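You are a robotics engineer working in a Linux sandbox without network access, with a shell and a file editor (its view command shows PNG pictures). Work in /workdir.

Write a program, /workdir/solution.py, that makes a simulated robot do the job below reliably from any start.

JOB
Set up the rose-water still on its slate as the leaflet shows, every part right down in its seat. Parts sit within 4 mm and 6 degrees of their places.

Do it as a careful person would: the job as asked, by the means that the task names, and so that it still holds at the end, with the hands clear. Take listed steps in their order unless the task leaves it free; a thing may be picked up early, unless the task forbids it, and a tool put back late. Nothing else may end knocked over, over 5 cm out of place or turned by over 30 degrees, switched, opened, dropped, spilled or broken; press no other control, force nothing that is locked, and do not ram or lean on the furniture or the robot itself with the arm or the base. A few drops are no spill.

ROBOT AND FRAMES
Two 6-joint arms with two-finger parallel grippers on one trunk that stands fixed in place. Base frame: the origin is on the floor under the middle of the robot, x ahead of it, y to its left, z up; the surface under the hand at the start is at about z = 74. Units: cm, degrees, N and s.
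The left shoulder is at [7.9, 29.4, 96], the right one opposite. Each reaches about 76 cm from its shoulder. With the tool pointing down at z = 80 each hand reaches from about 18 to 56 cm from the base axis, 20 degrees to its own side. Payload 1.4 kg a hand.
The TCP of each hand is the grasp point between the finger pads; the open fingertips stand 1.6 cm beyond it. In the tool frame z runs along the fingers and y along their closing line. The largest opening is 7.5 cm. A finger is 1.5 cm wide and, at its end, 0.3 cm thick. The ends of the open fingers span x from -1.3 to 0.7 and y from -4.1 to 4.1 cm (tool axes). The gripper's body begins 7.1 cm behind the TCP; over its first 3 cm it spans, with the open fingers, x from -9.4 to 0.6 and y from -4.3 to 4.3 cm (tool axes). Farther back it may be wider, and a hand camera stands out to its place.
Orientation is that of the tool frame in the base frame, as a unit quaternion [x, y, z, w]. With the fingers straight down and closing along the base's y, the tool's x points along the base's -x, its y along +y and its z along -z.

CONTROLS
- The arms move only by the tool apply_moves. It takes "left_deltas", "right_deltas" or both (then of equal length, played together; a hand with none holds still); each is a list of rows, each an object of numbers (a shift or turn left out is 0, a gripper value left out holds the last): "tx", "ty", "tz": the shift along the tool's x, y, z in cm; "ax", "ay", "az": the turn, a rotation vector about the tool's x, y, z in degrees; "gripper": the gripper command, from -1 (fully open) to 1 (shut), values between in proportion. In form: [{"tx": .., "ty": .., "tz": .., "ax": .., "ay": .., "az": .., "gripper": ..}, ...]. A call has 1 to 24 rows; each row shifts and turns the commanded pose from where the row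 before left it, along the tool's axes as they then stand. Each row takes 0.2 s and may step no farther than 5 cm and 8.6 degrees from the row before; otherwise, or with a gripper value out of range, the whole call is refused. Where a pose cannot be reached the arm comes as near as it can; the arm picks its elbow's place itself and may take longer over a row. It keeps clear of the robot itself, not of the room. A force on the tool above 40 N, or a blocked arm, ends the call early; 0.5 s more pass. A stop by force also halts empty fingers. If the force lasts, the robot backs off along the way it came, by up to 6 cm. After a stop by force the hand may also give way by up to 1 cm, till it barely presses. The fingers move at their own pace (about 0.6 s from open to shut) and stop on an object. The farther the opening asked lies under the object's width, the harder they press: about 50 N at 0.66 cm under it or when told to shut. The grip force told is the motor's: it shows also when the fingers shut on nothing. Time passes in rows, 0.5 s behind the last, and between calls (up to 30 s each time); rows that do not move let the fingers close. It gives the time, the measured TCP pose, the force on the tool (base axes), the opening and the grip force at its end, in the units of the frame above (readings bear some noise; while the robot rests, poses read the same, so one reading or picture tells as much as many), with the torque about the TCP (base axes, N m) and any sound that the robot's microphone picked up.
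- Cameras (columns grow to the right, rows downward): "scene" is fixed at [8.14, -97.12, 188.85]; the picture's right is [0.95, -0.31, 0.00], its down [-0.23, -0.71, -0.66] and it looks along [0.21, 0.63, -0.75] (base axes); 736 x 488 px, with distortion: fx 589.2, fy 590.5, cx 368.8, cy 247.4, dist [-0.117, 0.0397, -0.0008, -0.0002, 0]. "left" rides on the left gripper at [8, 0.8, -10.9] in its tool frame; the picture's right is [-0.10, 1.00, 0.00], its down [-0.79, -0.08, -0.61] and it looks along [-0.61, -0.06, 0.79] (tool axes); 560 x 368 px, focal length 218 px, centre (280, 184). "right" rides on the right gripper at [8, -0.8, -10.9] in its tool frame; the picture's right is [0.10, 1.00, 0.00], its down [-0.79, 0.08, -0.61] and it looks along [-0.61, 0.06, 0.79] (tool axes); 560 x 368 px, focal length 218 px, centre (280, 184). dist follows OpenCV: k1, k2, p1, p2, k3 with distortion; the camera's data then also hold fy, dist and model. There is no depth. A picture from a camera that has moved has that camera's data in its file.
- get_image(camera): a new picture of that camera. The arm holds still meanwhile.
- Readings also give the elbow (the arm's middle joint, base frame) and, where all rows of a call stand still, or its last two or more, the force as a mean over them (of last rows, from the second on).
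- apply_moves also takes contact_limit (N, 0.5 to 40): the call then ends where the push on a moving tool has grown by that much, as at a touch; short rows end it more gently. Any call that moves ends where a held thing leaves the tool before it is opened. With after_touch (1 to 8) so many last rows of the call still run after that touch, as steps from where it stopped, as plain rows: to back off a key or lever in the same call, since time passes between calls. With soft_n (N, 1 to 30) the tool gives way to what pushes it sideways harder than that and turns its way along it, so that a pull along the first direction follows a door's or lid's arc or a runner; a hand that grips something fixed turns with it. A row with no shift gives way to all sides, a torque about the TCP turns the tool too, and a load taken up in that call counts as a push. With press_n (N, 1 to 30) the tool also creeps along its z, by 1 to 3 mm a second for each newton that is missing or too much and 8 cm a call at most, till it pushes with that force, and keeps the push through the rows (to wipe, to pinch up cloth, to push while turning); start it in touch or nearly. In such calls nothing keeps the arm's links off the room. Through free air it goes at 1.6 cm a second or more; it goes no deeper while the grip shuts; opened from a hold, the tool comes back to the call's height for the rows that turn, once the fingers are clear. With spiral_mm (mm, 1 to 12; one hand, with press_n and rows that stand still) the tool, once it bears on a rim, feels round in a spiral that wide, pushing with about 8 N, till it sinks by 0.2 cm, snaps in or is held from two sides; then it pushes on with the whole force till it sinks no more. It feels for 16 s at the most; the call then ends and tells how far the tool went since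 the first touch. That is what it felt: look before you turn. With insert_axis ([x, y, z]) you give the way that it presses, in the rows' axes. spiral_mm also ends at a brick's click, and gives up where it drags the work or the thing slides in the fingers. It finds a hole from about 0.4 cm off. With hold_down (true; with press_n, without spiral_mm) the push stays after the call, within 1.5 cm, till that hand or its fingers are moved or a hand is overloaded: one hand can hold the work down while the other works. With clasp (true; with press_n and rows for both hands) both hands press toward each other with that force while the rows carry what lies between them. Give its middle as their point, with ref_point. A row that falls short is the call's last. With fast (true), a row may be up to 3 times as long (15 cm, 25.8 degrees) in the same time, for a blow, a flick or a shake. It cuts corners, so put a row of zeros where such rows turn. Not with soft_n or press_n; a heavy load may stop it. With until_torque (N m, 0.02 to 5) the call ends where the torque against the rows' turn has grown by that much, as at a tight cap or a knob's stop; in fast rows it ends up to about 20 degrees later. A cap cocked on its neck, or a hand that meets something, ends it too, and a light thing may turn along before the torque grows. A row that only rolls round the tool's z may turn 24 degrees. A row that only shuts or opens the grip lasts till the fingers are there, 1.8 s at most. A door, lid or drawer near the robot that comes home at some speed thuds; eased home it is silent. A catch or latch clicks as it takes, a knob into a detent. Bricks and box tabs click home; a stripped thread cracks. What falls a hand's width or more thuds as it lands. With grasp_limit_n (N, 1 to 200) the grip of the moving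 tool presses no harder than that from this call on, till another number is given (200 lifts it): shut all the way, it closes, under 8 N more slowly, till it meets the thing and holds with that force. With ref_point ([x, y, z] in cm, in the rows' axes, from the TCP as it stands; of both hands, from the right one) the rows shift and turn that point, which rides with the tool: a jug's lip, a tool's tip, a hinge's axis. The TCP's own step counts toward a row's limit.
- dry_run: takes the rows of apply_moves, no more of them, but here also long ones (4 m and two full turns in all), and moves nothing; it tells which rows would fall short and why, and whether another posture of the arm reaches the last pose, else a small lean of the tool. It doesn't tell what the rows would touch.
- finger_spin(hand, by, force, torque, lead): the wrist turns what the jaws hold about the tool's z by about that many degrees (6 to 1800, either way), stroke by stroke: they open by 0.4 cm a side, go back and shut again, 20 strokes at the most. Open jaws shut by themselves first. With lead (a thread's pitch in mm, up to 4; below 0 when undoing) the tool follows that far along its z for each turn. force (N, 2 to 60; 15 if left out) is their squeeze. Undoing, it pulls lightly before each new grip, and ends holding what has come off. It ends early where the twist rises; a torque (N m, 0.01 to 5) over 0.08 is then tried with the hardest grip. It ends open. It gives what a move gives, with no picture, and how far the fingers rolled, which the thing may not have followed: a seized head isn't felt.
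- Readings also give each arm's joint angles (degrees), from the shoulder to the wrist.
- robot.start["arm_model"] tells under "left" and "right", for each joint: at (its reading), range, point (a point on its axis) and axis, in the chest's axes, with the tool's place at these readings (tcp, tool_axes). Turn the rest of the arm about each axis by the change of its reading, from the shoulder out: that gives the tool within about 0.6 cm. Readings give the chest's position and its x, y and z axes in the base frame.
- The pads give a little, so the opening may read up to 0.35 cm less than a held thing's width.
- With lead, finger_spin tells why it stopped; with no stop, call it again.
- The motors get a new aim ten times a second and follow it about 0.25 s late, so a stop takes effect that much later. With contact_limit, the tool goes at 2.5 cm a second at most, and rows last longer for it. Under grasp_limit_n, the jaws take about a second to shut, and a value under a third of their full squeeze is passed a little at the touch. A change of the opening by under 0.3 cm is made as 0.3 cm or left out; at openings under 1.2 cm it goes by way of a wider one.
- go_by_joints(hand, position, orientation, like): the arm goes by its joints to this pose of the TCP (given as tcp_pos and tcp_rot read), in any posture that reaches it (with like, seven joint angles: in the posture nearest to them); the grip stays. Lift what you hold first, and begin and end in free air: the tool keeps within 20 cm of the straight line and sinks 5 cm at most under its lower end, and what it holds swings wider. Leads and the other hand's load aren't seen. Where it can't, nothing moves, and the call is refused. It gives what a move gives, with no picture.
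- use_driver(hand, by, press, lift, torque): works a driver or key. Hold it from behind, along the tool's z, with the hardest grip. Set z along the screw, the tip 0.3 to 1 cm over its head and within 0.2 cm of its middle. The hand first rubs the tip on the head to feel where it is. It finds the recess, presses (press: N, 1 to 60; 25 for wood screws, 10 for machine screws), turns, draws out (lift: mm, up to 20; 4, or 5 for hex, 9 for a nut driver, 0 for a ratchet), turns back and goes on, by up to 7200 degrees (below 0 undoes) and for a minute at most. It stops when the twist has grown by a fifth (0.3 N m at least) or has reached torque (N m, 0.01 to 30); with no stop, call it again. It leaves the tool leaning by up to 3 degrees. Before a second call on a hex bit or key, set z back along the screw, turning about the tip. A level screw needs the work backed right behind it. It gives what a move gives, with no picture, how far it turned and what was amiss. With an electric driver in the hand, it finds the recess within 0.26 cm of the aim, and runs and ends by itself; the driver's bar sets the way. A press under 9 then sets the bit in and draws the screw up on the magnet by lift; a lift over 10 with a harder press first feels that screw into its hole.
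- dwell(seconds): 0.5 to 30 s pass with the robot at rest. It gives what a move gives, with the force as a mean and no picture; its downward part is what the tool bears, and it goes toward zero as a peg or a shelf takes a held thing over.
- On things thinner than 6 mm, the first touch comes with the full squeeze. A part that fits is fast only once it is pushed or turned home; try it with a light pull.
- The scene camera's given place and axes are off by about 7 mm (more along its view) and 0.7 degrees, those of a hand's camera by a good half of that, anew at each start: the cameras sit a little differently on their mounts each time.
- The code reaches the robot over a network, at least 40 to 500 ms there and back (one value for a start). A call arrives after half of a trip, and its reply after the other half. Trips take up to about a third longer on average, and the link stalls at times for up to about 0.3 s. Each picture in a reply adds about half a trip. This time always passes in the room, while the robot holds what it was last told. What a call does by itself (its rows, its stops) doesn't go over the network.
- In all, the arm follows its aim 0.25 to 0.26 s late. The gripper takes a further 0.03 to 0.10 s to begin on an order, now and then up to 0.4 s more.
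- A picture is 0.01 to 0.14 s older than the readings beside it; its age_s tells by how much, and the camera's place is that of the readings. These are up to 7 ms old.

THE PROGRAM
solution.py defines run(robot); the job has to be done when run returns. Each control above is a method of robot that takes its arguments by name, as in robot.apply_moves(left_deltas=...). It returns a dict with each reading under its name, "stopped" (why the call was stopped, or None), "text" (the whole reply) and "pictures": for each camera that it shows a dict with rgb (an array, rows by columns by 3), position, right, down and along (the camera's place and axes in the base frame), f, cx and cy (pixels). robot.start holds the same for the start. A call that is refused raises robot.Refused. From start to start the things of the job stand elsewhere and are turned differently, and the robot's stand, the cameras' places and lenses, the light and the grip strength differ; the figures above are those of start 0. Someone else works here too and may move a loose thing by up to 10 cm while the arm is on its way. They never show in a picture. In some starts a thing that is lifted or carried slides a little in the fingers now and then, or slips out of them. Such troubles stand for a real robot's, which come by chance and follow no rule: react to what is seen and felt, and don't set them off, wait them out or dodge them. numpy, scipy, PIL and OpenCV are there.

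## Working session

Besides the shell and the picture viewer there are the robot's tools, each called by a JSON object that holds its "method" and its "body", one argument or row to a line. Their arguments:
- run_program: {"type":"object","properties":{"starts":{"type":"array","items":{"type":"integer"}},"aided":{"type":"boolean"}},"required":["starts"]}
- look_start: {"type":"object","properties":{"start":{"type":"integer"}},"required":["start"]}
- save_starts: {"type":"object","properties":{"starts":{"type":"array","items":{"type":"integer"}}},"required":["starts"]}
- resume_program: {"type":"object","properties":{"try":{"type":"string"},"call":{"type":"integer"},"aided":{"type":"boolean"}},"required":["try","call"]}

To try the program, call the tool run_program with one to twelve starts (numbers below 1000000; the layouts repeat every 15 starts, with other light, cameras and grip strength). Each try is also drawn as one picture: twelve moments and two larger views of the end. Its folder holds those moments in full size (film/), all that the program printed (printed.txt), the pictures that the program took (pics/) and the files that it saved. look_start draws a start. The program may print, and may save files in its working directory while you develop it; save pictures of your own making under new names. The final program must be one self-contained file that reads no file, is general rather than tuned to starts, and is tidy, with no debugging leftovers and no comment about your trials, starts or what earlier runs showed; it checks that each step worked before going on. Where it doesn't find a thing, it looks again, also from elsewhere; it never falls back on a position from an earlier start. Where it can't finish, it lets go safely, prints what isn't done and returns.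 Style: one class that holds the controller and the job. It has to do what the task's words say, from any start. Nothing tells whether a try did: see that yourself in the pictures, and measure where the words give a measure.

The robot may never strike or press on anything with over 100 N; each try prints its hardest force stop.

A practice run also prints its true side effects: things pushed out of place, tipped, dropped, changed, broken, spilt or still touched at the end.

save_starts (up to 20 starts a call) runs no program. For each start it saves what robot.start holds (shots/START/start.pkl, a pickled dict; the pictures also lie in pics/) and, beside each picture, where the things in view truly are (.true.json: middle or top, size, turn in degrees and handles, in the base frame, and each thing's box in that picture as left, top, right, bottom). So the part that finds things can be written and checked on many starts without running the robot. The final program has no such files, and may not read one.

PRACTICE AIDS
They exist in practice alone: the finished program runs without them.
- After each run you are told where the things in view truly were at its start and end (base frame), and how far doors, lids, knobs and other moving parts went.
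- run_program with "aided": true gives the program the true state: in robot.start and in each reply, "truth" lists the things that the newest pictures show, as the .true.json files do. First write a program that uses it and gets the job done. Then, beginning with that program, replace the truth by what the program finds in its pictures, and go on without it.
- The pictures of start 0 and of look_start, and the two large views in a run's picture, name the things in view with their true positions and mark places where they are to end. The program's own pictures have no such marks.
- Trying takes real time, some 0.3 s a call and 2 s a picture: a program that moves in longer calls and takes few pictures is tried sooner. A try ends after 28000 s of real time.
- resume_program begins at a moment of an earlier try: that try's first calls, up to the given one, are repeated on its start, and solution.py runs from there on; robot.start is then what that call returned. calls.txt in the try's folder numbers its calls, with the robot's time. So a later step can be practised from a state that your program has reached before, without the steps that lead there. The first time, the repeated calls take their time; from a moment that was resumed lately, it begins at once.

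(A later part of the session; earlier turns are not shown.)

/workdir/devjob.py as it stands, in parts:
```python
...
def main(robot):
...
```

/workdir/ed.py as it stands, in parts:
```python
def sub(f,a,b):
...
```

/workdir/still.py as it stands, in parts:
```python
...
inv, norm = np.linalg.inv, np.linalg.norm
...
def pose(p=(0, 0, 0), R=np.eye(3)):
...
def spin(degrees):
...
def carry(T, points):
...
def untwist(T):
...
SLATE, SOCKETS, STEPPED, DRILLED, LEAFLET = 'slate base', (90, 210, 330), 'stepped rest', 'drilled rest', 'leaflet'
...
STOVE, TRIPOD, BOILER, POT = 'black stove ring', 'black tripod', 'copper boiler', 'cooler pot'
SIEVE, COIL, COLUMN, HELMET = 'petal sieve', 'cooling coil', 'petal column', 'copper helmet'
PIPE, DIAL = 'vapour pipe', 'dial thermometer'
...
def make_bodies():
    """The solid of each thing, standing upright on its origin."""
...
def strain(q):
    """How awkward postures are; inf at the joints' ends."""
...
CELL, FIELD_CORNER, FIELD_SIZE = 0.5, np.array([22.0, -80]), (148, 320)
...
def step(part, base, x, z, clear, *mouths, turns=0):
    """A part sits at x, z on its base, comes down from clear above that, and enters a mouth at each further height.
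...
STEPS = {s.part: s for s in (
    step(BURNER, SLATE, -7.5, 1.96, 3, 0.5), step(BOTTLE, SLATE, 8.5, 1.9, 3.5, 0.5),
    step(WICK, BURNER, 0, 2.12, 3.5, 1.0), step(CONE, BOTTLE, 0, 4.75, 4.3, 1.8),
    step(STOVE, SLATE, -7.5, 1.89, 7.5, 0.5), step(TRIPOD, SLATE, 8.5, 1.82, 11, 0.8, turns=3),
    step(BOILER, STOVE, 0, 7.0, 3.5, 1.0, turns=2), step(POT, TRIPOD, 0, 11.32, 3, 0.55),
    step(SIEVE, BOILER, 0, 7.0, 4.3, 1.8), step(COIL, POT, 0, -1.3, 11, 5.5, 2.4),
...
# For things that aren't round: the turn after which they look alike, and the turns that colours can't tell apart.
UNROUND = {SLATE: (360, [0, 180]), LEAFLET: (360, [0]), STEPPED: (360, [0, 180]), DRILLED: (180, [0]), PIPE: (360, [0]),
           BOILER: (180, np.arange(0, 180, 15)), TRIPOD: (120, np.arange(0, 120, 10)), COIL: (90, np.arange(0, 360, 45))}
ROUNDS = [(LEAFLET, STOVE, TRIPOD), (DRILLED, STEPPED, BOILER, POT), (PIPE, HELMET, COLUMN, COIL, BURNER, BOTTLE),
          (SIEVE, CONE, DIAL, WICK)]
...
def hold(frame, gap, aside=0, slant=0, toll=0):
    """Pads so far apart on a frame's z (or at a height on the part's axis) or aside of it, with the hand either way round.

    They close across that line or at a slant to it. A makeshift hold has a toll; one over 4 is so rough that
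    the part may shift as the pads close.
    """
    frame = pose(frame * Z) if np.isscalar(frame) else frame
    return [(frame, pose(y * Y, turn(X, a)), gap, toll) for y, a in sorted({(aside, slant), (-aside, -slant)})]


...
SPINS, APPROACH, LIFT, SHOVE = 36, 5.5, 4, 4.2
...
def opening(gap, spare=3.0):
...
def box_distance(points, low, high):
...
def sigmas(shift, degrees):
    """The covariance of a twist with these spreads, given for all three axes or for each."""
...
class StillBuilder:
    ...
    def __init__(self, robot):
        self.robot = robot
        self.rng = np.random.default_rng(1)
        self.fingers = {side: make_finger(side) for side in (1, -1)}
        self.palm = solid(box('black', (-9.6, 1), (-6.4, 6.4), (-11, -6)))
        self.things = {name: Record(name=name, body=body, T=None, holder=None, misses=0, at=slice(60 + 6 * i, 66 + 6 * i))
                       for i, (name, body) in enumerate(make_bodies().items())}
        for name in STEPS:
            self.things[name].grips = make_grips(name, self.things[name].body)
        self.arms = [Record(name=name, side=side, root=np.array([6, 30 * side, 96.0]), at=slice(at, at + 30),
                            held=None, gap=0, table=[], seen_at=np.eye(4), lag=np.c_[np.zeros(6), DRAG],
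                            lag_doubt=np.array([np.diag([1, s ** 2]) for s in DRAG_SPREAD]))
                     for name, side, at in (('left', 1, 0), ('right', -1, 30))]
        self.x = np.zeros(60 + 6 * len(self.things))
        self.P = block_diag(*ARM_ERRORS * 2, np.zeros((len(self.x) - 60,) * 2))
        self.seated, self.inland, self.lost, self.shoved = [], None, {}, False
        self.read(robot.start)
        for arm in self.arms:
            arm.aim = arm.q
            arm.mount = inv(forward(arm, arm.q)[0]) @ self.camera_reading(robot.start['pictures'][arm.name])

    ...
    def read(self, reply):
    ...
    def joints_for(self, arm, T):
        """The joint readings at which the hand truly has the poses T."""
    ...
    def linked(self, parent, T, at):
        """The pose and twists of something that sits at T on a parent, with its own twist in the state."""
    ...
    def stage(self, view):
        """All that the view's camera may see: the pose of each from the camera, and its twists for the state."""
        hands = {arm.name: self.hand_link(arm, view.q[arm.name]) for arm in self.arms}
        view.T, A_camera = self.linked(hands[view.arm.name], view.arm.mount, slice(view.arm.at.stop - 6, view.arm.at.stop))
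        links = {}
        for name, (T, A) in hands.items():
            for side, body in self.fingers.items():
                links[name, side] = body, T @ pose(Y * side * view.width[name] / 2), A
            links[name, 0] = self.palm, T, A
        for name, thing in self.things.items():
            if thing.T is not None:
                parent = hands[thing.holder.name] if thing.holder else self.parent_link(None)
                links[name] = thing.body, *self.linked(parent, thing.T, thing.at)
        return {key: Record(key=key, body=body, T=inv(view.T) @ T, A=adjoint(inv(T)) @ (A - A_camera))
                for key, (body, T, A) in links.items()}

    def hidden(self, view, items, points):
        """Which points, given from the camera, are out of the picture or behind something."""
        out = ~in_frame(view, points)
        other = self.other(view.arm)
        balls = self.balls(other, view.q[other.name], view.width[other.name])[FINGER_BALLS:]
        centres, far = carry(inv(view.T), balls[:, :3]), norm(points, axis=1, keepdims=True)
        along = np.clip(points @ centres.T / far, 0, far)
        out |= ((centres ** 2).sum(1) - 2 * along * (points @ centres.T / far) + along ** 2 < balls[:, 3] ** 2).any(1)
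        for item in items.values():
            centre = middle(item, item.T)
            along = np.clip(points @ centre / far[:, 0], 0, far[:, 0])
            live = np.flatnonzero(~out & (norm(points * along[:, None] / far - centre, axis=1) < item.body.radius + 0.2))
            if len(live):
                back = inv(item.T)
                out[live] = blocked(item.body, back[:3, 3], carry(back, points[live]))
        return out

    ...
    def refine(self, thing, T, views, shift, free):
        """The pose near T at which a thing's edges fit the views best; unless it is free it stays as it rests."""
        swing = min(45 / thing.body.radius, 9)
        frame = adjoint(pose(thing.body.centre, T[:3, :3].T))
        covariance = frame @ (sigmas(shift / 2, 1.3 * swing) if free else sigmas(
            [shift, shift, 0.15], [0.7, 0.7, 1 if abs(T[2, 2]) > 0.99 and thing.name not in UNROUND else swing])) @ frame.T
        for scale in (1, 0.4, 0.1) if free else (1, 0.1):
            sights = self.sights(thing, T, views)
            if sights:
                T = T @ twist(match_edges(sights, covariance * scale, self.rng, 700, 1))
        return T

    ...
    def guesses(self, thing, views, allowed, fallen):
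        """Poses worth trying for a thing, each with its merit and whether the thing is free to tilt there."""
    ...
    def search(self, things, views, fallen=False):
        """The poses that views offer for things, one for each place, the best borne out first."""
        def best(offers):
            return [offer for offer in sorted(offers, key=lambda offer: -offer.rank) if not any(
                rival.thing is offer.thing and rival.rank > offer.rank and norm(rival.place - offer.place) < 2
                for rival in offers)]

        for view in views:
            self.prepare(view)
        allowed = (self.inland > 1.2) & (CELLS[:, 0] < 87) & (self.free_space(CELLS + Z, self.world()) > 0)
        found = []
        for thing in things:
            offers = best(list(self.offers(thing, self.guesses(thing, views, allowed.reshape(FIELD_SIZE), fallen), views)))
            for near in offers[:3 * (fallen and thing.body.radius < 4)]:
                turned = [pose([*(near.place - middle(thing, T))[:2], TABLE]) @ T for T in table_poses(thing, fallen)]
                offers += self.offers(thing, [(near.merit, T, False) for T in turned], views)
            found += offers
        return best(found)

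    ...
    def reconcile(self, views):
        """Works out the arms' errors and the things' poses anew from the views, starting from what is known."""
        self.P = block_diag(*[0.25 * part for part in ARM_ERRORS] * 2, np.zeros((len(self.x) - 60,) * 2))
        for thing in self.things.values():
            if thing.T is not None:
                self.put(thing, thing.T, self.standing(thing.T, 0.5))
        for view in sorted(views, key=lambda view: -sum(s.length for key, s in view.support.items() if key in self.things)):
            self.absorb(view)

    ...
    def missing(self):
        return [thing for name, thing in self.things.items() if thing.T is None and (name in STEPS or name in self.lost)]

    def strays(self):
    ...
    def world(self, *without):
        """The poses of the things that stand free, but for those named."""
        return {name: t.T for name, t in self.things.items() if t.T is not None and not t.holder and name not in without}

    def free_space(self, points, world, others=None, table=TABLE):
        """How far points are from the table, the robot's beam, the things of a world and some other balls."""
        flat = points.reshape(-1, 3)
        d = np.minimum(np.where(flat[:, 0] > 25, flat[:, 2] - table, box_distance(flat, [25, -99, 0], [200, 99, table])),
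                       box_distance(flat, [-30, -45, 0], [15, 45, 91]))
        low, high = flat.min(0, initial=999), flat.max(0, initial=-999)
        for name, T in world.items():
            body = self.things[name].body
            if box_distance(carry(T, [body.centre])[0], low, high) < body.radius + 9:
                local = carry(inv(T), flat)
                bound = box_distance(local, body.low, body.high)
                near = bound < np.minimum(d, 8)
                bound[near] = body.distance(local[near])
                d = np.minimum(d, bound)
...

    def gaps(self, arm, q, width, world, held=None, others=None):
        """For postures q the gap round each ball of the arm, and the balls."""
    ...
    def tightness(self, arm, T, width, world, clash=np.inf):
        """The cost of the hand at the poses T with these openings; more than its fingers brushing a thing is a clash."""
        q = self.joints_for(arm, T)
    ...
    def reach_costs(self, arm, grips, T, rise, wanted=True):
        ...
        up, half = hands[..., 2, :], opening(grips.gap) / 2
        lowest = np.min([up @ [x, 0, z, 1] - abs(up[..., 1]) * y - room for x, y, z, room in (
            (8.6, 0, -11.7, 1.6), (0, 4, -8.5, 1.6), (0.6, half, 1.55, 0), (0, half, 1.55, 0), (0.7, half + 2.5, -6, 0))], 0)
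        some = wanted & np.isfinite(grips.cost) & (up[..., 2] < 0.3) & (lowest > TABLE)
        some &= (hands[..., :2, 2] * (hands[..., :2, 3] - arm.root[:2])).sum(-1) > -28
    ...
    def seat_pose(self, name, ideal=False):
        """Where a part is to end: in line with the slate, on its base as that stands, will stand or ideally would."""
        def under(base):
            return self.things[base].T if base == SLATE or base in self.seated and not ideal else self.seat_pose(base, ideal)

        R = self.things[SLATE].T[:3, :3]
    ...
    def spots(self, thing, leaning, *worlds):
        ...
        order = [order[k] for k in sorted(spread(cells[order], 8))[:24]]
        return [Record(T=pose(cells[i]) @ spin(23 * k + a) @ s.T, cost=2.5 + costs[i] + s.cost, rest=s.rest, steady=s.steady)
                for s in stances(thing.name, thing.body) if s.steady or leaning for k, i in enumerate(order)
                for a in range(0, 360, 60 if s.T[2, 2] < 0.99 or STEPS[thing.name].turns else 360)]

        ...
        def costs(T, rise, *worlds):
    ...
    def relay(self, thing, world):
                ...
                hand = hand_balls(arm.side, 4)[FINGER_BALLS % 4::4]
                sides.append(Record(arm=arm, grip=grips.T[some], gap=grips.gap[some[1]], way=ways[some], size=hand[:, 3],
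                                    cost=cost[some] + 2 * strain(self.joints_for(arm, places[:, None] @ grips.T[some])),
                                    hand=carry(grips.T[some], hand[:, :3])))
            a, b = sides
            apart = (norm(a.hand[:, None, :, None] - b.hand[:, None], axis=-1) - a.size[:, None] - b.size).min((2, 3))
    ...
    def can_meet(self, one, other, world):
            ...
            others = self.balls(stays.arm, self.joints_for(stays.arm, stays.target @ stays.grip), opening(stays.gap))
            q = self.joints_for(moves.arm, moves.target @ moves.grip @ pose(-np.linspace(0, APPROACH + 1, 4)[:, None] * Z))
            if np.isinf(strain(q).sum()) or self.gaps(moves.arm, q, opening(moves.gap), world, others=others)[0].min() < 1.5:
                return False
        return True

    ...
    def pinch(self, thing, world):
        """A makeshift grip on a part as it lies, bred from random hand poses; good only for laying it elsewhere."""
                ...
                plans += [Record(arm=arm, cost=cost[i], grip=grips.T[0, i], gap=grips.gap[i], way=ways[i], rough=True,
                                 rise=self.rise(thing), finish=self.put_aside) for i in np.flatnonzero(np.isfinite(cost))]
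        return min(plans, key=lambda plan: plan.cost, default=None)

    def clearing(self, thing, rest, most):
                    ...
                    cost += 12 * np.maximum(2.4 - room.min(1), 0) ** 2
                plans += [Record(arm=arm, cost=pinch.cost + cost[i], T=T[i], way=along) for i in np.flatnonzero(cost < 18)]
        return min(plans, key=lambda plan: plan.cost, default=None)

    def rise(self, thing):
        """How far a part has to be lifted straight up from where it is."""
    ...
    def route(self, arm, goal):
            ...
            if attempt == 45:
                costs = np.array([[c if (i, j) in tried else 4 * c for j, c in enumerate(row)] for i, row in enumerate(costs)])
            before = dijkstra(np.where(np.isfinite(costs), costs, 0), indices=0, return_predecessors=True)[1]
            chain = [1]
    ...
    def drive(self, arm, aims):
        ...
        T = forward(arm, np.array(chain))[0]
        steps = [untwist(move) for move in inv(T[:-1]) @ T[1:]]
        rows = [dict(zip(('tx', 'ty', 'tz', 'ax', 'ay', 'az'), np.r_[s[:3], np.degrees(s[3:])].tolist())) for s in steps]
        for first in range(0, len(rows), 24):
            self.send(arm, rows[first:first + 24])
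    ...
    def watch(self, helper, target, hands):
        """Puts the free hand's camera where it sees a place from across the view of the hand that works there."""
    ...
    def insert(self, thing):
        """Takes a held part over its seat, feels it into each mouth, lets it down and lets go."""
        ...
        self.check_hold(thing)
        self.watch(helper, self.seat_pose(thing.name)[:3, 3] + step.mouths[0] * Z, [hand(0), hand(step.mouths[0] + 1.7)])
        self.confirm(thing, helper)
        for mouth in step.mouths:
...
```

```bash
cd /workdir && python3 - <<'E'
from ed import *
sub('e_grips.py',"""UNROUND = {SLATE: (360, [0, 180]), LEAFLET: (360, [0]), STEPPED: (360, [0, 180]), DRILLED: (180, [0]), PIPE: (360, [0]),
           BOILER: (180, np.arange(0, 180, 15)), TRIPOD: (120, np.arange(0, 120, 10)), COIL: (90, np.arange(0, 360, 45))}
""","""UNROUND = {SLATE: (360, [0, 180]), LEAFLET: (360, [0]), STEPPED: (360, [0, 180]), DRILLED: (180, [0]), PIPE: (360, [0]),
           BOILER: (180, range(0, 180, 15)), TRIPOD: (120, range(0, 120, 10)), COIL: (90, range(0, 360, 45))}
""")
sub('e_grips.py','''    """Pads so far apart on a frame's z (or at a height on the part's axis) or aside of it, with the hand either way round.
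''','''    """Pads so far apart on a frame's z (or at a height on the part's axis) or aside of it, the hand either way round.
''')
sub('f_class.py',"""        self.things = {name: Record(name=name, body=body, T=None, holder=None, misses=0, at=slice(60 + 6 * i, 66 + 6 * i))
                       for i, (name, body) in enumerate(make_bodies().items())}
""","""        self.things = {name: Record(name=name, body=body, T=None, holder=None, misses=0, at=slice(6 * i, 6 * i + 6))
                       for i, (name, body) in enumerate(make_bodies().items(), 10)}
""")
sub('g_see.py',"""        view.T, A_camera = self.linked(hands[view.arm.name], view.arm.mount, slice(view.arm.at.stop - 6, view.arm.at.stop))
""","""        mount_at = slice(view.arm.at.stop - 6, view.arm.at.stop)
        view.T, A_camera = self.linked(hands[view.arm.name], view.arm.mount, mount_at)
""")
sub('g_see.py',"""            live = np.flatnonzero(~out & (norm(points * along[:, None] / far - centre, axis=1) < item.body.radius + 0.2))
""","""            aside = norm(points * along[:, None] / far - centre, axis=1)
            live = np.flatnonzero(~out & (aside < item.body.radius + 0.2))
""")
sub('h_find.py',"""        covariance = frame @ (sigmas(shift / 2, 1.3 * swing) if free else sigmas(
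            [shift, shift, 0.15], [0.7, 0.7, 1 if abs(T[2, 2]) > 0.99 and thing.name not in UNROUND else swing])) @ frame.T
""","""        yaw = 1 if abs(T[2, 2]) > 0.99 and thing.name not in UNROUND else swing
        play = sigmas(shift / 2, 1.3 * swing) if free else sigmas([shift, shift, 0.15], [0.7, 0.7, yaw])
        covariance = frame @ play @ frame.T
""")
sub('h_find.py',"""            offers = best(list(self.offers(thing, self.guesses(thing, views, allowed.reshape(FIELD_SIZE), fallen), views)))
""","""            guesses = self.guesses(thing, views, allowed.reshape(FIELD_SIZE), fallen)
            offers = best(list(self.offers(thing, guesses, views)))
""")
sub('h_find.py',"""        for view in sorted(views, key=lambda view: -sum(s.length for key, s in view.support.items() if key in self.things)):
""","""        for view in sorted(views, key=lambda v: -sum(s.length for key, s in v.support.items() if key in self.things)):
""")
sub('h_find.py',"""        return [thing for name, thing in self.things.items() if thing.T is None and (name in STEPS or name in self.lost)]
""","""        return [t for name, t in self.things.items() if t.T is None and (name in STEPS or name in self.lost)]
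""")
sub('i_plan.py',"""        return {name: t.T for name, t in self.things.items() if t.T is not None and not t.holder and name not in without}
""","""        return {name: t.T for name, t in self.things.items() if not (t.T is None or t.holder or name in without)}
""")
sub('i_plan.py',"""        d = np.minimum(np.where(flat[:, 0] > 25, flat[:, 2] - table, box_distance(flat, [25, -99, 0], [200, 99, table])),
                       box_distance(flat, [-30, -45, 0], [15, 45, 91]))
""","""        d = np.where(flat[:, 0] > 25, flat[:, 2] - table, box_distance(flat, [25, -99, 0], [200, 99, table]))
        d = np.minimum(d, box_distance(flat, [-30, -45, 0], [15, 45, 91]))
""")
sub('i_plan.py','''"""The cost of the hand at the poses T with these openings; more than its fingers brushing a thing is a clash."""''','''"""The cost of the hand at the poses T with these openings; more than a brush of its fingers is a clash."""''')
sub('i_plan.py',"""        lowest = np.min([up @ [x, 0, z, 1] - abs(up[..., 1]) * y - room for x, y, z, room in (
            (8.6, 0, -11.7, 1.6), (0, 4, -8.5, 1.6), (0.6, half, 1.55, 0), (0, half, 1.55, 0), (0.7, half + 2.5, -6, 0))], 0)
""","""        corners = ((8.6, 0, -11.7, 1.6), (0, 4, -8.5, 1.6), (0.6, half, 1.55, 0), (0, half, 1.55, 0),
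                   (0.7, half + 2.5, -6, 0))
        lowest = np.min([up @ [x, 0, z, 1] - abs(up[..., 1]) * y - room for x, y, z, room in corners], axis=0)
""")
sub('i_plan.py',"""            return self.things[base].T if base == SLATE or base in self.seated and not ideal else self.seat_pose(base, ideal)
""","""            known = base == SLATE or base in self.seated and not ideal
            return self.things[base].T if known else self.seat_pose(base, ideal)
""")
sub('i_plan.py',"""        return [Record(T=pose(cells[i]) @ spin(23 * k + a) @ s.T, cost=2.5 + costs[i] + s.cost, rest=s.rest, steady=s.steady)
""","""        return [Record(T=pose(cells[i]) @ spin(23 * k + a) @ s.T, cost=2.5 + costs[i] + s.cost, rest=s.rest,
                       steady=s.steady)
""")
sub('i_plan.py',"""                sides.append(Record(arm=arm, grip=grips.T[some], gap=grips.gap[some[1]], way=ways[some], size=hand[:, 3],
                                    cost=cost[some] + 2 * strain(self.joints_for(arm, places[:, None] @ grips.T[some])),
                                    hand=carry(grips.T[some], hand[:, :3])))
""","""                sides.append(Record(arm=arm, grip=grips.T[some], gap=grips.gap[some[1]], way=ways[some],
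                                    cost=cost[some] + 2 * strain(self.joints_for(arm, places[:, None] @ grips.T[some])),
                                    hand=carry(grips.T[some], hand[:, :3]), size=hand[:, 3]))
""")
sub('i_plan.py',"""            q = self.joints_for(moves.arm, moves.target @ moves.grip @ pose(-np.linspace(0, APPROACH + 1, 4)[:, None] * Z))
            if np.isinf(strain(q).sum()) or self.gaps(moves.arm, q, opening(moves.gap), world, others=others)[0].min() < 1.5:
                return False
""","""            arm, way = moves.arm, pose(-np.linspace(0, APPROACH + 1, 4)[:, None] * Z)
            q = self.joints_for(arm, moves.target @ moves.grip @ way)
            if np.isinf(strain(q).sum()) or self.gaps(arm, q, opening(moves.gap), world, others=others)[0].min() < 1.5:
                return False
""")
sub('i_plan.py',"""                                 rise=self.rise(thing), finish=self.put_aside) for i in np.flatnonzero(np.isfinite(cost))]
""","""                                 rise=self.rise(thing), finish=self.put_aside) for i in np.flatnonzero(cost < np.inf)]
""")
sub('i_plan.py',"""                plans += [Record(arm=arm, cost=pinch.cost + cost[i], T=T[i], way=along) for i in np.flatnonzero(cost < 18)]
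""","""                plans += [Record(arm=arm, cost=pinch.cost + c, T=hand, way=along) for c, hand in zip(cost, T) if c < 18]
""")
sub('i_plan.py',"""                costs = np.array([[c if (i, j) in tried else 4 * c for j, c in enumerate(row)] for i, row in enumerate(costs)])
""","""                costs *= [[1 if (i, j) in tried else 4 for j in range(len(nodes))] for i in range(len(nodes))]
""")
sub('j_move.py',"""        steps = [untwist(move) for move in inv(T[:-1]) @ T[1:]]
        rows = [dict(zip(('tx', 'ty', 'tz', 'ax', 'ay', 'az'), np.r_[s[:3], np.degrees(s[3:])].tolist())) for s in steps]
""","""        steps = [untwist(move) * np.repeat([1, np.degrees(1)], 3) for move in inv(T[:-1]) @ T[1:]]
        rows = [dict(zip(('tx', 'ty', 'tz', 'ax', 'ay', 'az'), values.tolist())) for values in steps]
""")
sub('k_job.py',"""        self.watch(helper, self.seat_pose(thing.name)[:3, 3] + step.mouths[0] * Z, [hand(0), hand(step.mouths[0] + 1.7)])
""","""        top = step.mouths[0]
        self.watch(helper, self.seat_pose(thing.name)[:3, 3] + top * Z, [hand(0), hand(top + 1.7)])
""")
E
python3 build.py; awk 'length>120{print FILENAME":"FNR": "$0}' src/*.py; cat > unused.py <<'E'
import ast,re,collections
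s=open('/workdir/still.py').read(); t=ast.parse(s)
names=collections.Counter(re.findall(r'[A-Za-z_]\w*',s))
for n in ast.walk(t):
    if isinstance(n,(ast.FunctionDef,ast.ClassDef)) and names[n.name]<2: print('def',n.name)
    if isinstance(n,ast.alias) and names[n.asname or n.name]<2: print('import',n.name)
    if isinstance(n,ast.Name) and isinstance(n.ctx,ast.Store) and names[n.id]<2: print('var',n.id)
    if isinstance(n,ast.FunctionDef):
        st={x.id for x in ast.walk(n) if isinstance(x,ast.Name) and isinstance(x.ctx,ast.Store)}|{a.arg for a in n.args.args}
        ld={x.id for x in ast.walk(n) if isinstance(x,ast.Name) and isinstance(x.ctx,ast.Load)}
        if st-ld-{'_'}: print(n.name,st-ld-{'_'})
E
python3 unused.py; cat sm.py; cat > solution.py <<'E'
import sys; sys.path.insert(0,'/workdir')
from devjob import *
def run(robot): main(robot)
E
```

```text
import maximum_filter
def __init__
lying {'self'}
fold {'self'}
pace {'self'}
"summary of run logs"
import sys,glob,re
for r in sorted(sum([glob.glob('/workdir/runs/%s*'%a) for a in sys.argv[1:]],[])):
    out=[]; n=0
    for l in open(r+'/log.txt'):
        w=l.split() or ['']
        if w[0]=='look': n+=len(w[2]); last=w[1]
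        if w[0]=='SURVEY': out.append('survey %s/%d'%(w[1],n)); n=0
        if w[0]=='PICK': m=re.search(r'(\w+) (left|right) cost (\S+) pitch (\d+) staged (\d)',l); out.append('%s:%s%s/%s%s'%(m[1][:4],m[2][0],m[3],m[4],'S'*int(m[5]))); n=0
        if w[0]=='DONE': out[-1]+='=%d'%n
        if w[0]=='LOSE': out.append('LOSE-'+w[2][:4])
        if w[0]=='DROP': out.append('\n  DROP'+l[l.index('['):].strip().replace(' ','_').replace('__','_'))
        if w[0]=='FOUND': out.append('FOUND(t%s/%s %s)'%(l.split(']')[1].split()[0],w[-1],l.split(']')[1].split()[1]))
        if w[0]=='ASIDE': out.append('ASIDE')
        if w[0]=='GIVEUP': out.append('GIVEUP')
        if w[0]=='SETBACK' and 'practice' not in l: out.append('[%s@%s]'%(l[8:70].strip(),last))
    print(r.split('/')[-1],' '.join(out))
```

{"method": "run_program", "body": {
  "starts": [39,40,41,42,43,44,45,46],
  "aided": true
}}

```text
start 39: the program ran to its end; ended at 779 s after 464 calls; force stops 0; side effects: none; picture: runs/033_start39/film.png
truly, at the start (base frame, cm): spirit burner middle [46.1, 14.9, 75.6], turned -92.0 degrees; wick holder middle [68.1, -25.0, 77.9], turned -79.0 degrees; black stove ring middle [67.1, 22.4, 78.0], turned -86.0 degrees; copper boiler middle [49.2, 39.2, 78.4], turned -41.0 degrees; petal sieve middle [55.6, 16.5, 75.4], turned 7.0 degrees; petal column middle [73.8, 35.6, 76.9], turned -179.0 degrees; copper helmet middle [43.9, 23.6, 77.4], turned -92.0 degrees; receiving bottle middle [44.1, -18.9, 77.3], turned -12.0 degrees; steel drip cone middle [52.5, -30.7, 75.9], turned -9.0 degrees; black tripod middle [52.9, -46.1, 79.9], turned 32.0 degrees; cooler pot middle [38.0, -36.9, 77.8], turned 131.0 degrees; cooling coil middle [72.1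, -55.7, 79.9], turned 94.0 degrees; vapour pipe middle [44.2, -1.1, 79.7], turned -68.0 degrees; dial thermometer middle [51.4, -23.7, 75.5], turned -59.0 degrees; stepped rest middle [44.2, -1.1, 77.4], turned -68.0 degrees; slate base middle [59.8, -5.0, 75.3], turned -90.0 degrees
truly, at the end (base frame, cm): black stove ring middle [59.8, 2.5, 79.8], turned -100.0 degrees; copper boiler middle [59.9, 2.6, 87.2], turned -89.0 degrees; petal column middle [59.8, 2.6, 93.7], turned 152.0 degrees; copper helmet middle [59.8, 2.6, 99.2], turned -114.0 degrees; receiving bottle middle [59.8, -13.4, 79.1], turned -6.0 degrees; steel drip cone middle [59.9, -13.4, 82.5], turned 32.0 degrees; black tripod middle [59.8, -13.5, 81.7], turned 30.0 degrees; cooler pot middle [59.8, -13.5, 90.8], turned 172.0 degrees; cooling coil middle [59.9, -13.5, 91.7], turned 127.0 degrees; vapour pipe middle [59.8, -5.4, 101.5], turned -89.0 degrees; dial thermometer middle [59.7, 2.6, 106.6], turned -38.0 degrees
The still is set up.
CHECK all good looks 187

start 40: the program ran to its end; ended at 903 s after 497 calls; force stops 0; side effects: none; picture: runs/033_start40/film.png
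truly, at the start (base frame, cm): spirit burner middle [46.8, 19.3, 75.6], turned 5.0 degrees; wick holder middle [66.3, -25.0, 77.9], turned -92.0 degrees; black stove ring middle [59.2, 21.1, 78.0], turned -90.0 degrees; copper boiler middle [42.4, 34.9, 78.4], turned -78.0 degrees; petal sieve middle [69.0, 6.7, 75.4], turned -19.0 degrees; petal column middle [72.2, 30.3, 76.9], turned -21.0 degrees; copper helmet middle [35.3, 22.3, 77.4], turned -93.0 degrees; receiving bottle middle [32.3, -31.1, 77.3], turned 138.0 degrees; steel drip cone middle [54.0, -46.1, 75.9], turned -88.0 degrees; black tripod middle [40.2, -46.2, 79.9], turned 55.0 degrees; cooler pot middle [46.9, -28.3, 77.8], turned 149.0 degrees; cooling coil middle [69.9, -48.7, 79.9], turned -60.0 degrees; vapour pipe middle [34.7, -7.6, 79.7], turned -98.0 degrees; dial thermometer middle [69.0, -6.2, 75.5], turned -31.0 degrees; drilled rest middle [66.0, -34.8, 75.7], turned -92.0 degrees
truly, at the end (base frame, cm): black stove ring middle [54.8, 2.6, 79.8], turned -106.0 degrees; copper boiler middle [54.9, 2.6, 87.2], turned -91.0 degrees; petal column middle [54.9, 2.6, 93.7], turned -48.0 degrees; copper helmet middle [54.8, 2.6, 99.2], turned -82.0 degrees; receiving bottle middle [54.8, -13.5, 79.1], turned 124.0 degrees; steel drip cone middle [54.8, -13.6, 82.5], turned -18.0 degrees; black tripod middle [54.8, -13.4, 81.7], turned 150.0 degrees; cooler pot middle [54.8, -13.3, 90.8], turned 175.0 degrees; cooling coil middle [54.9, -13.3, 91.7], turned -26.0 degrees; vapour pipe middle [54.8, -5.4, 101.5], turned -90.0 degrees; dial thermometer middle [54.8, 2.6, 106.6], turned -50.0 degrees; drilled rest middle [66.0, -34.8, 75.7], turned -91.0 degrees; stepped rest middle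 [34.7, -7.6, 77.4], turned -98.0 degrees
Setback: the black stove ring isn't where it was.
The still is set up.
CHECK all good looks 196

start 41: the program ran to its end; ended at 873 s after 534 calls; force stops 0; side effects: none; picture: runs/033_start41/film.png
truly, at the start (base frame, cm): spirit burner middle [41.9, 22.5, 75.6], turned -13.0 degrees; wick holder middle [61.8, -12.0, 77.9], turned -90.0 degrees; black stove ring middle [62.5, 37.8, 78.0], turned 8.0 degrees; copper boiler middle [46.6, 42.5, 78.4], turned -79.0 degrees; petal sieve middle [47.8, 58.0, 75.4], turned 143.0 degrees; petal column middle [79.1, 40.3, 76.9], turned -148.0 degrees; copper helmet middle [33.2, 39.7, 77.4], turned -92.0 degrees; receiving bottle middle [39.2, -16.6, 77.3], turned -5.0 degrees; steel drip cone middle [61.7, -39.7, 75.9], turned -18.0 degrees; black tripod middle [37.9, -32.5, 79.9], turned 123.0 degrees; cooler pot middle [48.8, -14.9, 77.8], turned 140.0 degrees; cooling coil middle [69.7, -10.2, 79.9], turned -92.0 degrees; vapour pipe middle [34.9, 5.1, 79.7], turned -93.0 degrees; dial thermometer middle [69.2, -23.4, 75.5], turned 164.0 degrees; stepped rest middle [34.9, 5.1, 77.4], turned -93.0 degrees; slate base middle [54.8, 10.0, 75.3], turned -90.0 degrees
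truly, at the end (base frame, cm): copper boiler middle [54.7, 17.5, 87.2], turned -90.0 degrees; petal column middle [54.6, 17.5, 93.7], turned -173.0 degrees; copper helmet middle [54.5, 17.5, 99.2], turned -125.0 degrees; receiving bottle middle [54.8, 1.6, 79.1], turned 4.0 degrees; black tripod middle [54.9, 1.5, 81.7], turned 150.0 degrees; cooler pot middle [54.9, 1.5, 90.8], turned 134.0 degrees; cooling coil middle [54.9, 1.5, 91.7], turned -76.0 degrees; vapour pipe middle [54.7, 9.5, 101.5], turned -89.0 degrees; dial thermometer middle [54.6, 17.5, 106.6], turned -152.0 degrees; stepped rest middle [34.8, 5.2, 77.4], turned -93.0 degrees
The still is set up.
CHECK all good looks 210

start 42: the program ran to its end; ended at 1069 s after 579 calls; force stops 0; side effects: none; picture: runs/033_start42/film.png
truly, at the start (base frame, cm): spirit burner middle [42.5, 20.6, 75.6], turned -102.0 degrees; wick holder middle [61.6, -14.9, 77.9], turned -90.0 degrees; black stove ring middle [57.4, 30.6, 78.0], turned -112.0 degrees; copper boiler middle [40.7, 56.5, 78.4], turned 46.0 degrees; petal sieve middle [62.0, 52.4, 75.4], turned 145.0 degrees; petal column middle [77.8, 42.1, 76.9], turned -118.0 degrees; copper helmet middle [33.4, 24.3, 77.4], turned 6.0 degrees; receiving bottle middle [42.4, 4.7, 77.3], turned -76.0 degrees; steel drip cone middle [55.8, -21.1, 75.9], turned -139.0 degrees; black tripod middle [46.4, -33.0, 79.9], turned -72.0 degrees; cooler pot middle [44.9, -16.2, 77.8], turned 7.0 degrees; cooling coil middle [77.5, -25.1, 79.9], turned -172.0 degrees; vapour pipe middle [34.9, 1.5, 79.7], turned -83.0 degrees; dial thermometer middle [30.5, -22.0, 75.5], turned -160.0 degrees; drilled rest middle [61.6, -24.7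, 75.7], turned -90.0 degrees
truly, at the end (base frame, cm): black stove ring middle [54.9, 12.5, 79.8], turned -145.0 degrees; copper boiler middle [55.0, 12.6, 87.2], turned -90.0 degrees; petal column middle [55.0, 12.6, 93.7], turned -145.0 degrees; copper helmet middle [55.1, 12.7, 99.2], turned -62.0 degrees; receiving bottle middle [54.9, -3.5, 79.1], turned -127.0 degrees; black tripod middle [54.9, -3.5, 81.7], turned -90.0 degrees; cooler pot middle [54.8, -3.5, 90.8], turned 34.0 degrees; cooling coil middle [54.8, -3.4, 91.7], turned -141.0 degrees; vapour pipe middle [54.9, 4.6, 101.5], turned -91.0 degrees; dial thermometer middle [55.0, 12.7, 106.6], turned -120.0 degrees; drilled rest middle [61.6, -24.7, 75.7], turned -90.0 degrees
Setback: the left arm was stopped: stopped in row 6 (left hand): the held thing left the tool; the commanded pose is now the measured one.
Setback: the copper helmet isn't where it was.
Setback: the vapour pipe won't go into its seat.
The still is set up.
CHECK ['helm [ 0.3  0.2 -0. ] tilt 0'] looks 228

start 43: the program ran to its end; ended at 3678 s after 800 calls; force stops 0; side effects: none; picture: runs/033_start43/film.png
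truly, at the start (base frame, cm): spirit burner middle [35.6, 22.3, 75.6], turned 54.0 degrees; wick holder middle [61.2, -17.0, 77.9], turned -88.0 degrees; black stove ring middle [59.8, 31.2, 78.0], turned -94.0 degrees; copper boiler middle [47.6, 51.9, 78.4], turned -36.0 degrees; petal sieve middle [48.5, 28.9, 75.4], turned 66.0 degrees; petal column middle [79.6, 32.8, 76.9], turned 148.0 degrees; copper helmet middle [37.0, 33.4, 77.4], turned -110.0 degrees; receiving bottle middle [41.1, -23.3, 77.3], turned 6.0 degrees; steel drip cone middle [36.8, -16.8, 75.9], turned -128.0 degrees; black tripod middle [49.0, -35.8, 79.9], turned -82.0 degrees; cooler pot middle [50.7, -21.9, 77.8], turned 14.0 degrees; cooling coil middle [77.6, -27.4, 79.9], turned -33.0 degrees; vapour pipe middle [35.7, 3.3, 79.7], turned -75.0 degrees; dial thermometer middle [38.5, -33.0, 75.5], turned 95.0 degrees; stepped rest middle [35.7, 3.3, 77.4], turned -75.0 degrees; drilled rest middle [61.5, -26.8, 75.7], turned -88.0 degrees
truly, at the end (base frame, cm): black stove ring middle [54.8, 12.5, 79.8], turned -115.0 degrees; copper boiler middle [54.8, 12.4, 87.2], turned -91.0 degrees; petal sieve middle [54.7, 12.4, 91.2], turned 36.0 degrees; petal column middle [79.6, 32.8, 76.9], turned 148.0 degrees; copper helmet middle [37.0, 33.4, 77.4], turned -110.0 degrees; receiving bottle middle [54.8, -3.4, 79.1], turned 18.0 degrees; black tripod middle [54.8, -3.5, 81.7], turned -90.0 degrees; cooler pot middle [54.9, -3.5, 90.8], turned 30.0 degrees; cooling coil middle [77.6, -27.4, 79.9], turned -33.0 degrees; vapour pipe middle [35.7, 3.3, 79.7], turned -75.0 degrees; dial thermometer middle [38.5, -33.0, 75.5], turned 95.0 degrees; stepped rest middle [35.7, 3.3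, 77.4], turned -75.0 degrees; drilled rest middle [61.5, -26.9, 75.7], turned -88.0 degrees
Setback: the steel drip cone isn't where it was.
Giving up: the cooling coil could not be found.
Not seated: cooling coil, petal column, copper helmet, vapour pipe, dial thermometer.
CHECK ['coil [ 22.8 -23.9 -11.8] tilt 0', 'colu [ 24.8  20.3 -16.8] tilt 0', 'helm [-17.8  20.9 -21.8] tilt 0', 'pipe [-19.1  -1.2 -21.8] tilt 0', 'ther [-16.3 -45.5 -31. ] tilt 0'] looks 333

start 44: the program ran to its end; ended at 976 s after 516 calls; force stops 0; side effects: none; picture: runs/033_start44/film.png
truly, at the start (base frame, cm): spirit burner middle [49.3, 32.3, 75.6], turned -140.0 degrees; wick holder middle [61.8, -17.0, 77.9], turned -90.0 degrees; black stove ring middle [66.2, 28.7, 78.0], turned 0.0 degrees; copper boiler middle [39.4, 46.0, 78.4], turned -178.0 degrees; petal sieve middle [56.8, 50.7, 75.4], turned 26.0 degrees; petal column middle [76.1, 43.3, 76.9], turned -68.0 degrees; copper helmet middle [38.4, 27.7, 77.4], turned -57.0 degrees; receiving bottle middle [33.2, -19.4, 77.3], turned -165.0 degrees; steel drip cone middle [47.6, -23.6, 75.9], turned 110.0 degrees; black tripod middle [38.3, -35.0, 79.9], turned 163.0 degrees; cooler pot middle [51.4, -36.3, 77.8], turned -104.0 degrees; cooling coil middle [71.9, -41.7, 79.9], turned -135.0 degrees; vapour pipe middle [40.0, -3.5, 79.7], turned -82.0 degrees; dial thermometer middle [54.2, -24.4, 75.5], turned 38.0 degrees; stepped rest middle [40.0, -3.5, 77.4], turned -82.0 degrees; slate base middle [54.8, 5.0, 75.3], turned -90.0 degrees
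truly, at the end (base frame, cm): black stove ring middle [54.8, 12.5, 79.8], turned -13.0 degrees; copper boiler middle [54.8, 12.5, 87.2], turned 89.0 degrees; petal column middle [54.8, 12.5, 93.7], turned -100.0 degrees; copper helmet middle [55.0, 12.5, 99.2], turned -77.0 degrees; receiving bottle middle [54.9, -3.5, 79.1], turned -166.0 degrees; black tripod middle [54.9, -3.5, 81.7], turned 150.0 degrees; cooler pot middle [54.9, -3.4, 90.8], turned -78.0 degrees; cooling coil middle [54.9, -3.4, 91.7], turned -94.0 degrees; vapour pipe middle [55.0, 4.5, 101.5], turned -90.0 degrees; dial thermometer middle [55.0, 12.4, 106.6], turned 69.0 degrees; drilled rest middle [61.8, -26.8, 75.7], turned -90.0 degrees
Setback: the black tripod isn't where it was.
The still is set up.
CHECK all good looks 206

start 45: the program ran to its end; ended at 1828 s after 792 calls; force stops 0; side effects: none; picture: runs/033_start45/film.png
truly, at the start (base frame, cm): spirit burner middle [34.0, 17.0, 75.6], turned -85.0 degrees; wick holder middle [66.5, -20.5, 77.9], turned -90.0 degrees; black stove ring middle [60.6, 25.6, 78.0], turned 0.0 degrees; copper boiler middle [46.6, 43.3, 78.4], turned -141.0 degrees; petal sieve middle [46.0, 23.6, 75.4], turned 92.0 degrees; petal column middle [63.4, 49.8, 76.9], turned 87.0 degrees; copper helmet middle [35.5, 27.7, 77.4], turned -86.0 degrees; receiving bottle middle [37.2, -37.7, 77.3], turned 175.0 degrees; steel drip cone middle [44.2, -33.0, 75.9], turned 127.0 degrees; black tripod middle [42.7, -49.6, 79.9], turned -137.0 degrees; cooler pot middle [33.3, -14.9, 77.8], turned -178.0 degrees; cooling coil middle [51.9, -24.0, 79.9], turned -92.0 degrees; vapour pipe middle [38.3, 2.2, 79.7], turned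 -65.0 degrees; dial thermometer middle [65.9, -4.0, 75.5], turned -69.0 degrees; stepped rest middle [38.3, 2.2, 77.4], turned -65.0 degrees; slate base middle [54.8, 0.0, 75.3], turned -90.0 degrees
truly, at the end (base frame, cm): black stove ring middle [54.9, 7.5, 79.8], turned -41.0 degrees; copper boiler middle [54.9, 7.6, 87.2], turned 87.0 degrees; petal column middle [55.0, 7.6, 93.7], turned 47.0 degrees; copper helmet middle [54.9, 7.6, 99.2], turned -116.0 degrees; receiving bottle middle [54.8, -8.5, 79.1], turned -145.0 degrees; steel drip cone middle [54.9, -8.5, 82.5], turned 165.0 degrees; black tripod middle [54.8, -8.5, 81.7], turned -90.0 degrees; cooler pot middle [54.8, -8.5, 90.8], turned -168.0 degrees; cooling coil middle [54.8, -8.5, 91.7], turned -77.0 degrees; vapour pipe middle [56.5, 0.0, 100.3], turned -79.0 degrees; dial thermometer middle [64.7, -1.3, 75.8], turned 67.0 degrees; stepped rest middle [38.0, 2.1, 77.4], turned -66.0 degrees
Setback: the right arm was stopped: stopped in row 6 (right hand): the held thing left the tool; the commanded pose is now the measured one.
Setback: the left arm was stopped: stopped in row 5 (left hand): the held thing left the tool; the commanded pose is now the measured one.
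Setback: the dial thermometer isn't where it was.
Setback: the dial thermometer isn't where it was.
Setback: the dial thermometer isn't where it was.
Setback: the dial thermometer isn't where it was.
Setback: no grip suits the dial thermometer as it seems to lie.
Setback: no grip suits the dial thermometer as it seems to lie.
Giving up: the dial thermometer could not be seated.
Not seated: dial thermometer.
CHECK ['pipe [ 1.7  0.5 -2.6] tilt 10', 'ther [  9.9  -8.8 -31.8] tilt 92'] looks 304

start 46: the program ran to its end; ended at 1126 s after 552 calls; force stops 0; side effects: none; picture: runs/033_start46/film.png
truly, at the start (base frame, cm): spirit burner middle [36.0, 48.0, 75.6], turned 105.0 degrees; wick holder middle [61.8, -17.0, 77.9], turned -90.0 degrees; black stove ring middle [58.6, 28.6, 78.0], turned -87.0 degrees; copper boiler middle [49.2, 51.5, 78.4], turned 0.0 degrees; petal sieve middle [47.7, 36.0, 75.4], turned 107.0 degrees; petal column middle [64.2, 40.6, 76.9], turned 36.0 degrees; copper helmet middle [35.4, 29.4, 77.4], turned 101.0 degrees; receiving bottle middle [52.3, -36.1, 77.3], turned -1.0 degrees; steel drip cone middle [69.4, -25.2, 75.9], turned -57.0 degrees; black tripod middle [39.7, -38.6, 79.9], turned 114.0 degrees; cooler pot middle [36.3, -24.8, 77.8], turned 83.0 degrees; cooling coil middle [67.9, -36.2, 79.9], turned 8.0 degrees; vapour pipe middle [38.0, 6.9, 79.7], turned -72.0 degrees; dial thermometer middle [67.7, -16.7, 75.5], turned 88.0 degrees; stepped rest middle [38.0, 6.9, 77.4], turned -72.0 degrees; drilled rest middle [61.8, -26.8, 75.7], turned -90.0 degrees
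truly, at the end (base frame, cm): black stove ring middle [54.7, 12.5, 79.8], turned -101.0 degrees; copper boiler middle [54.7, 12.4, 87.2], turned -91.0 degrees; petal column middle [54.6, 12.4, 93.7], turned 15.0 degrees; copper helmet middle [54.6, 12.4, 99.2], turned 108.0 degrees; receiving bottle middle [54.9, -3.5, 79.1], turned 98.0 degrees; black tripod middle [54.9, -3.5, 81.7], turned 150.0 degrees; cooler pot middle [54.8, -3.6, 90.8], turned 92.0 degrees; cooling coil middle [54.8, -3.6, 91.7], turned 36.0 degrees; vapour pipe middle [54.7, 4.4, 101.5], turned -89.0 degrees; dial thermometer middle [54.7, 12.4, 106.6], turned 104.0 degrees; stepped rest middle [37.8, 6.9, 77.4], turned -72.0 degrees; drilled rest middle [61.8, -26.7, 75.7], turned -90.0 degrees
Setback: the copper helmet isn't where it was.
The still is set up.
CHECK all good looks 219
```

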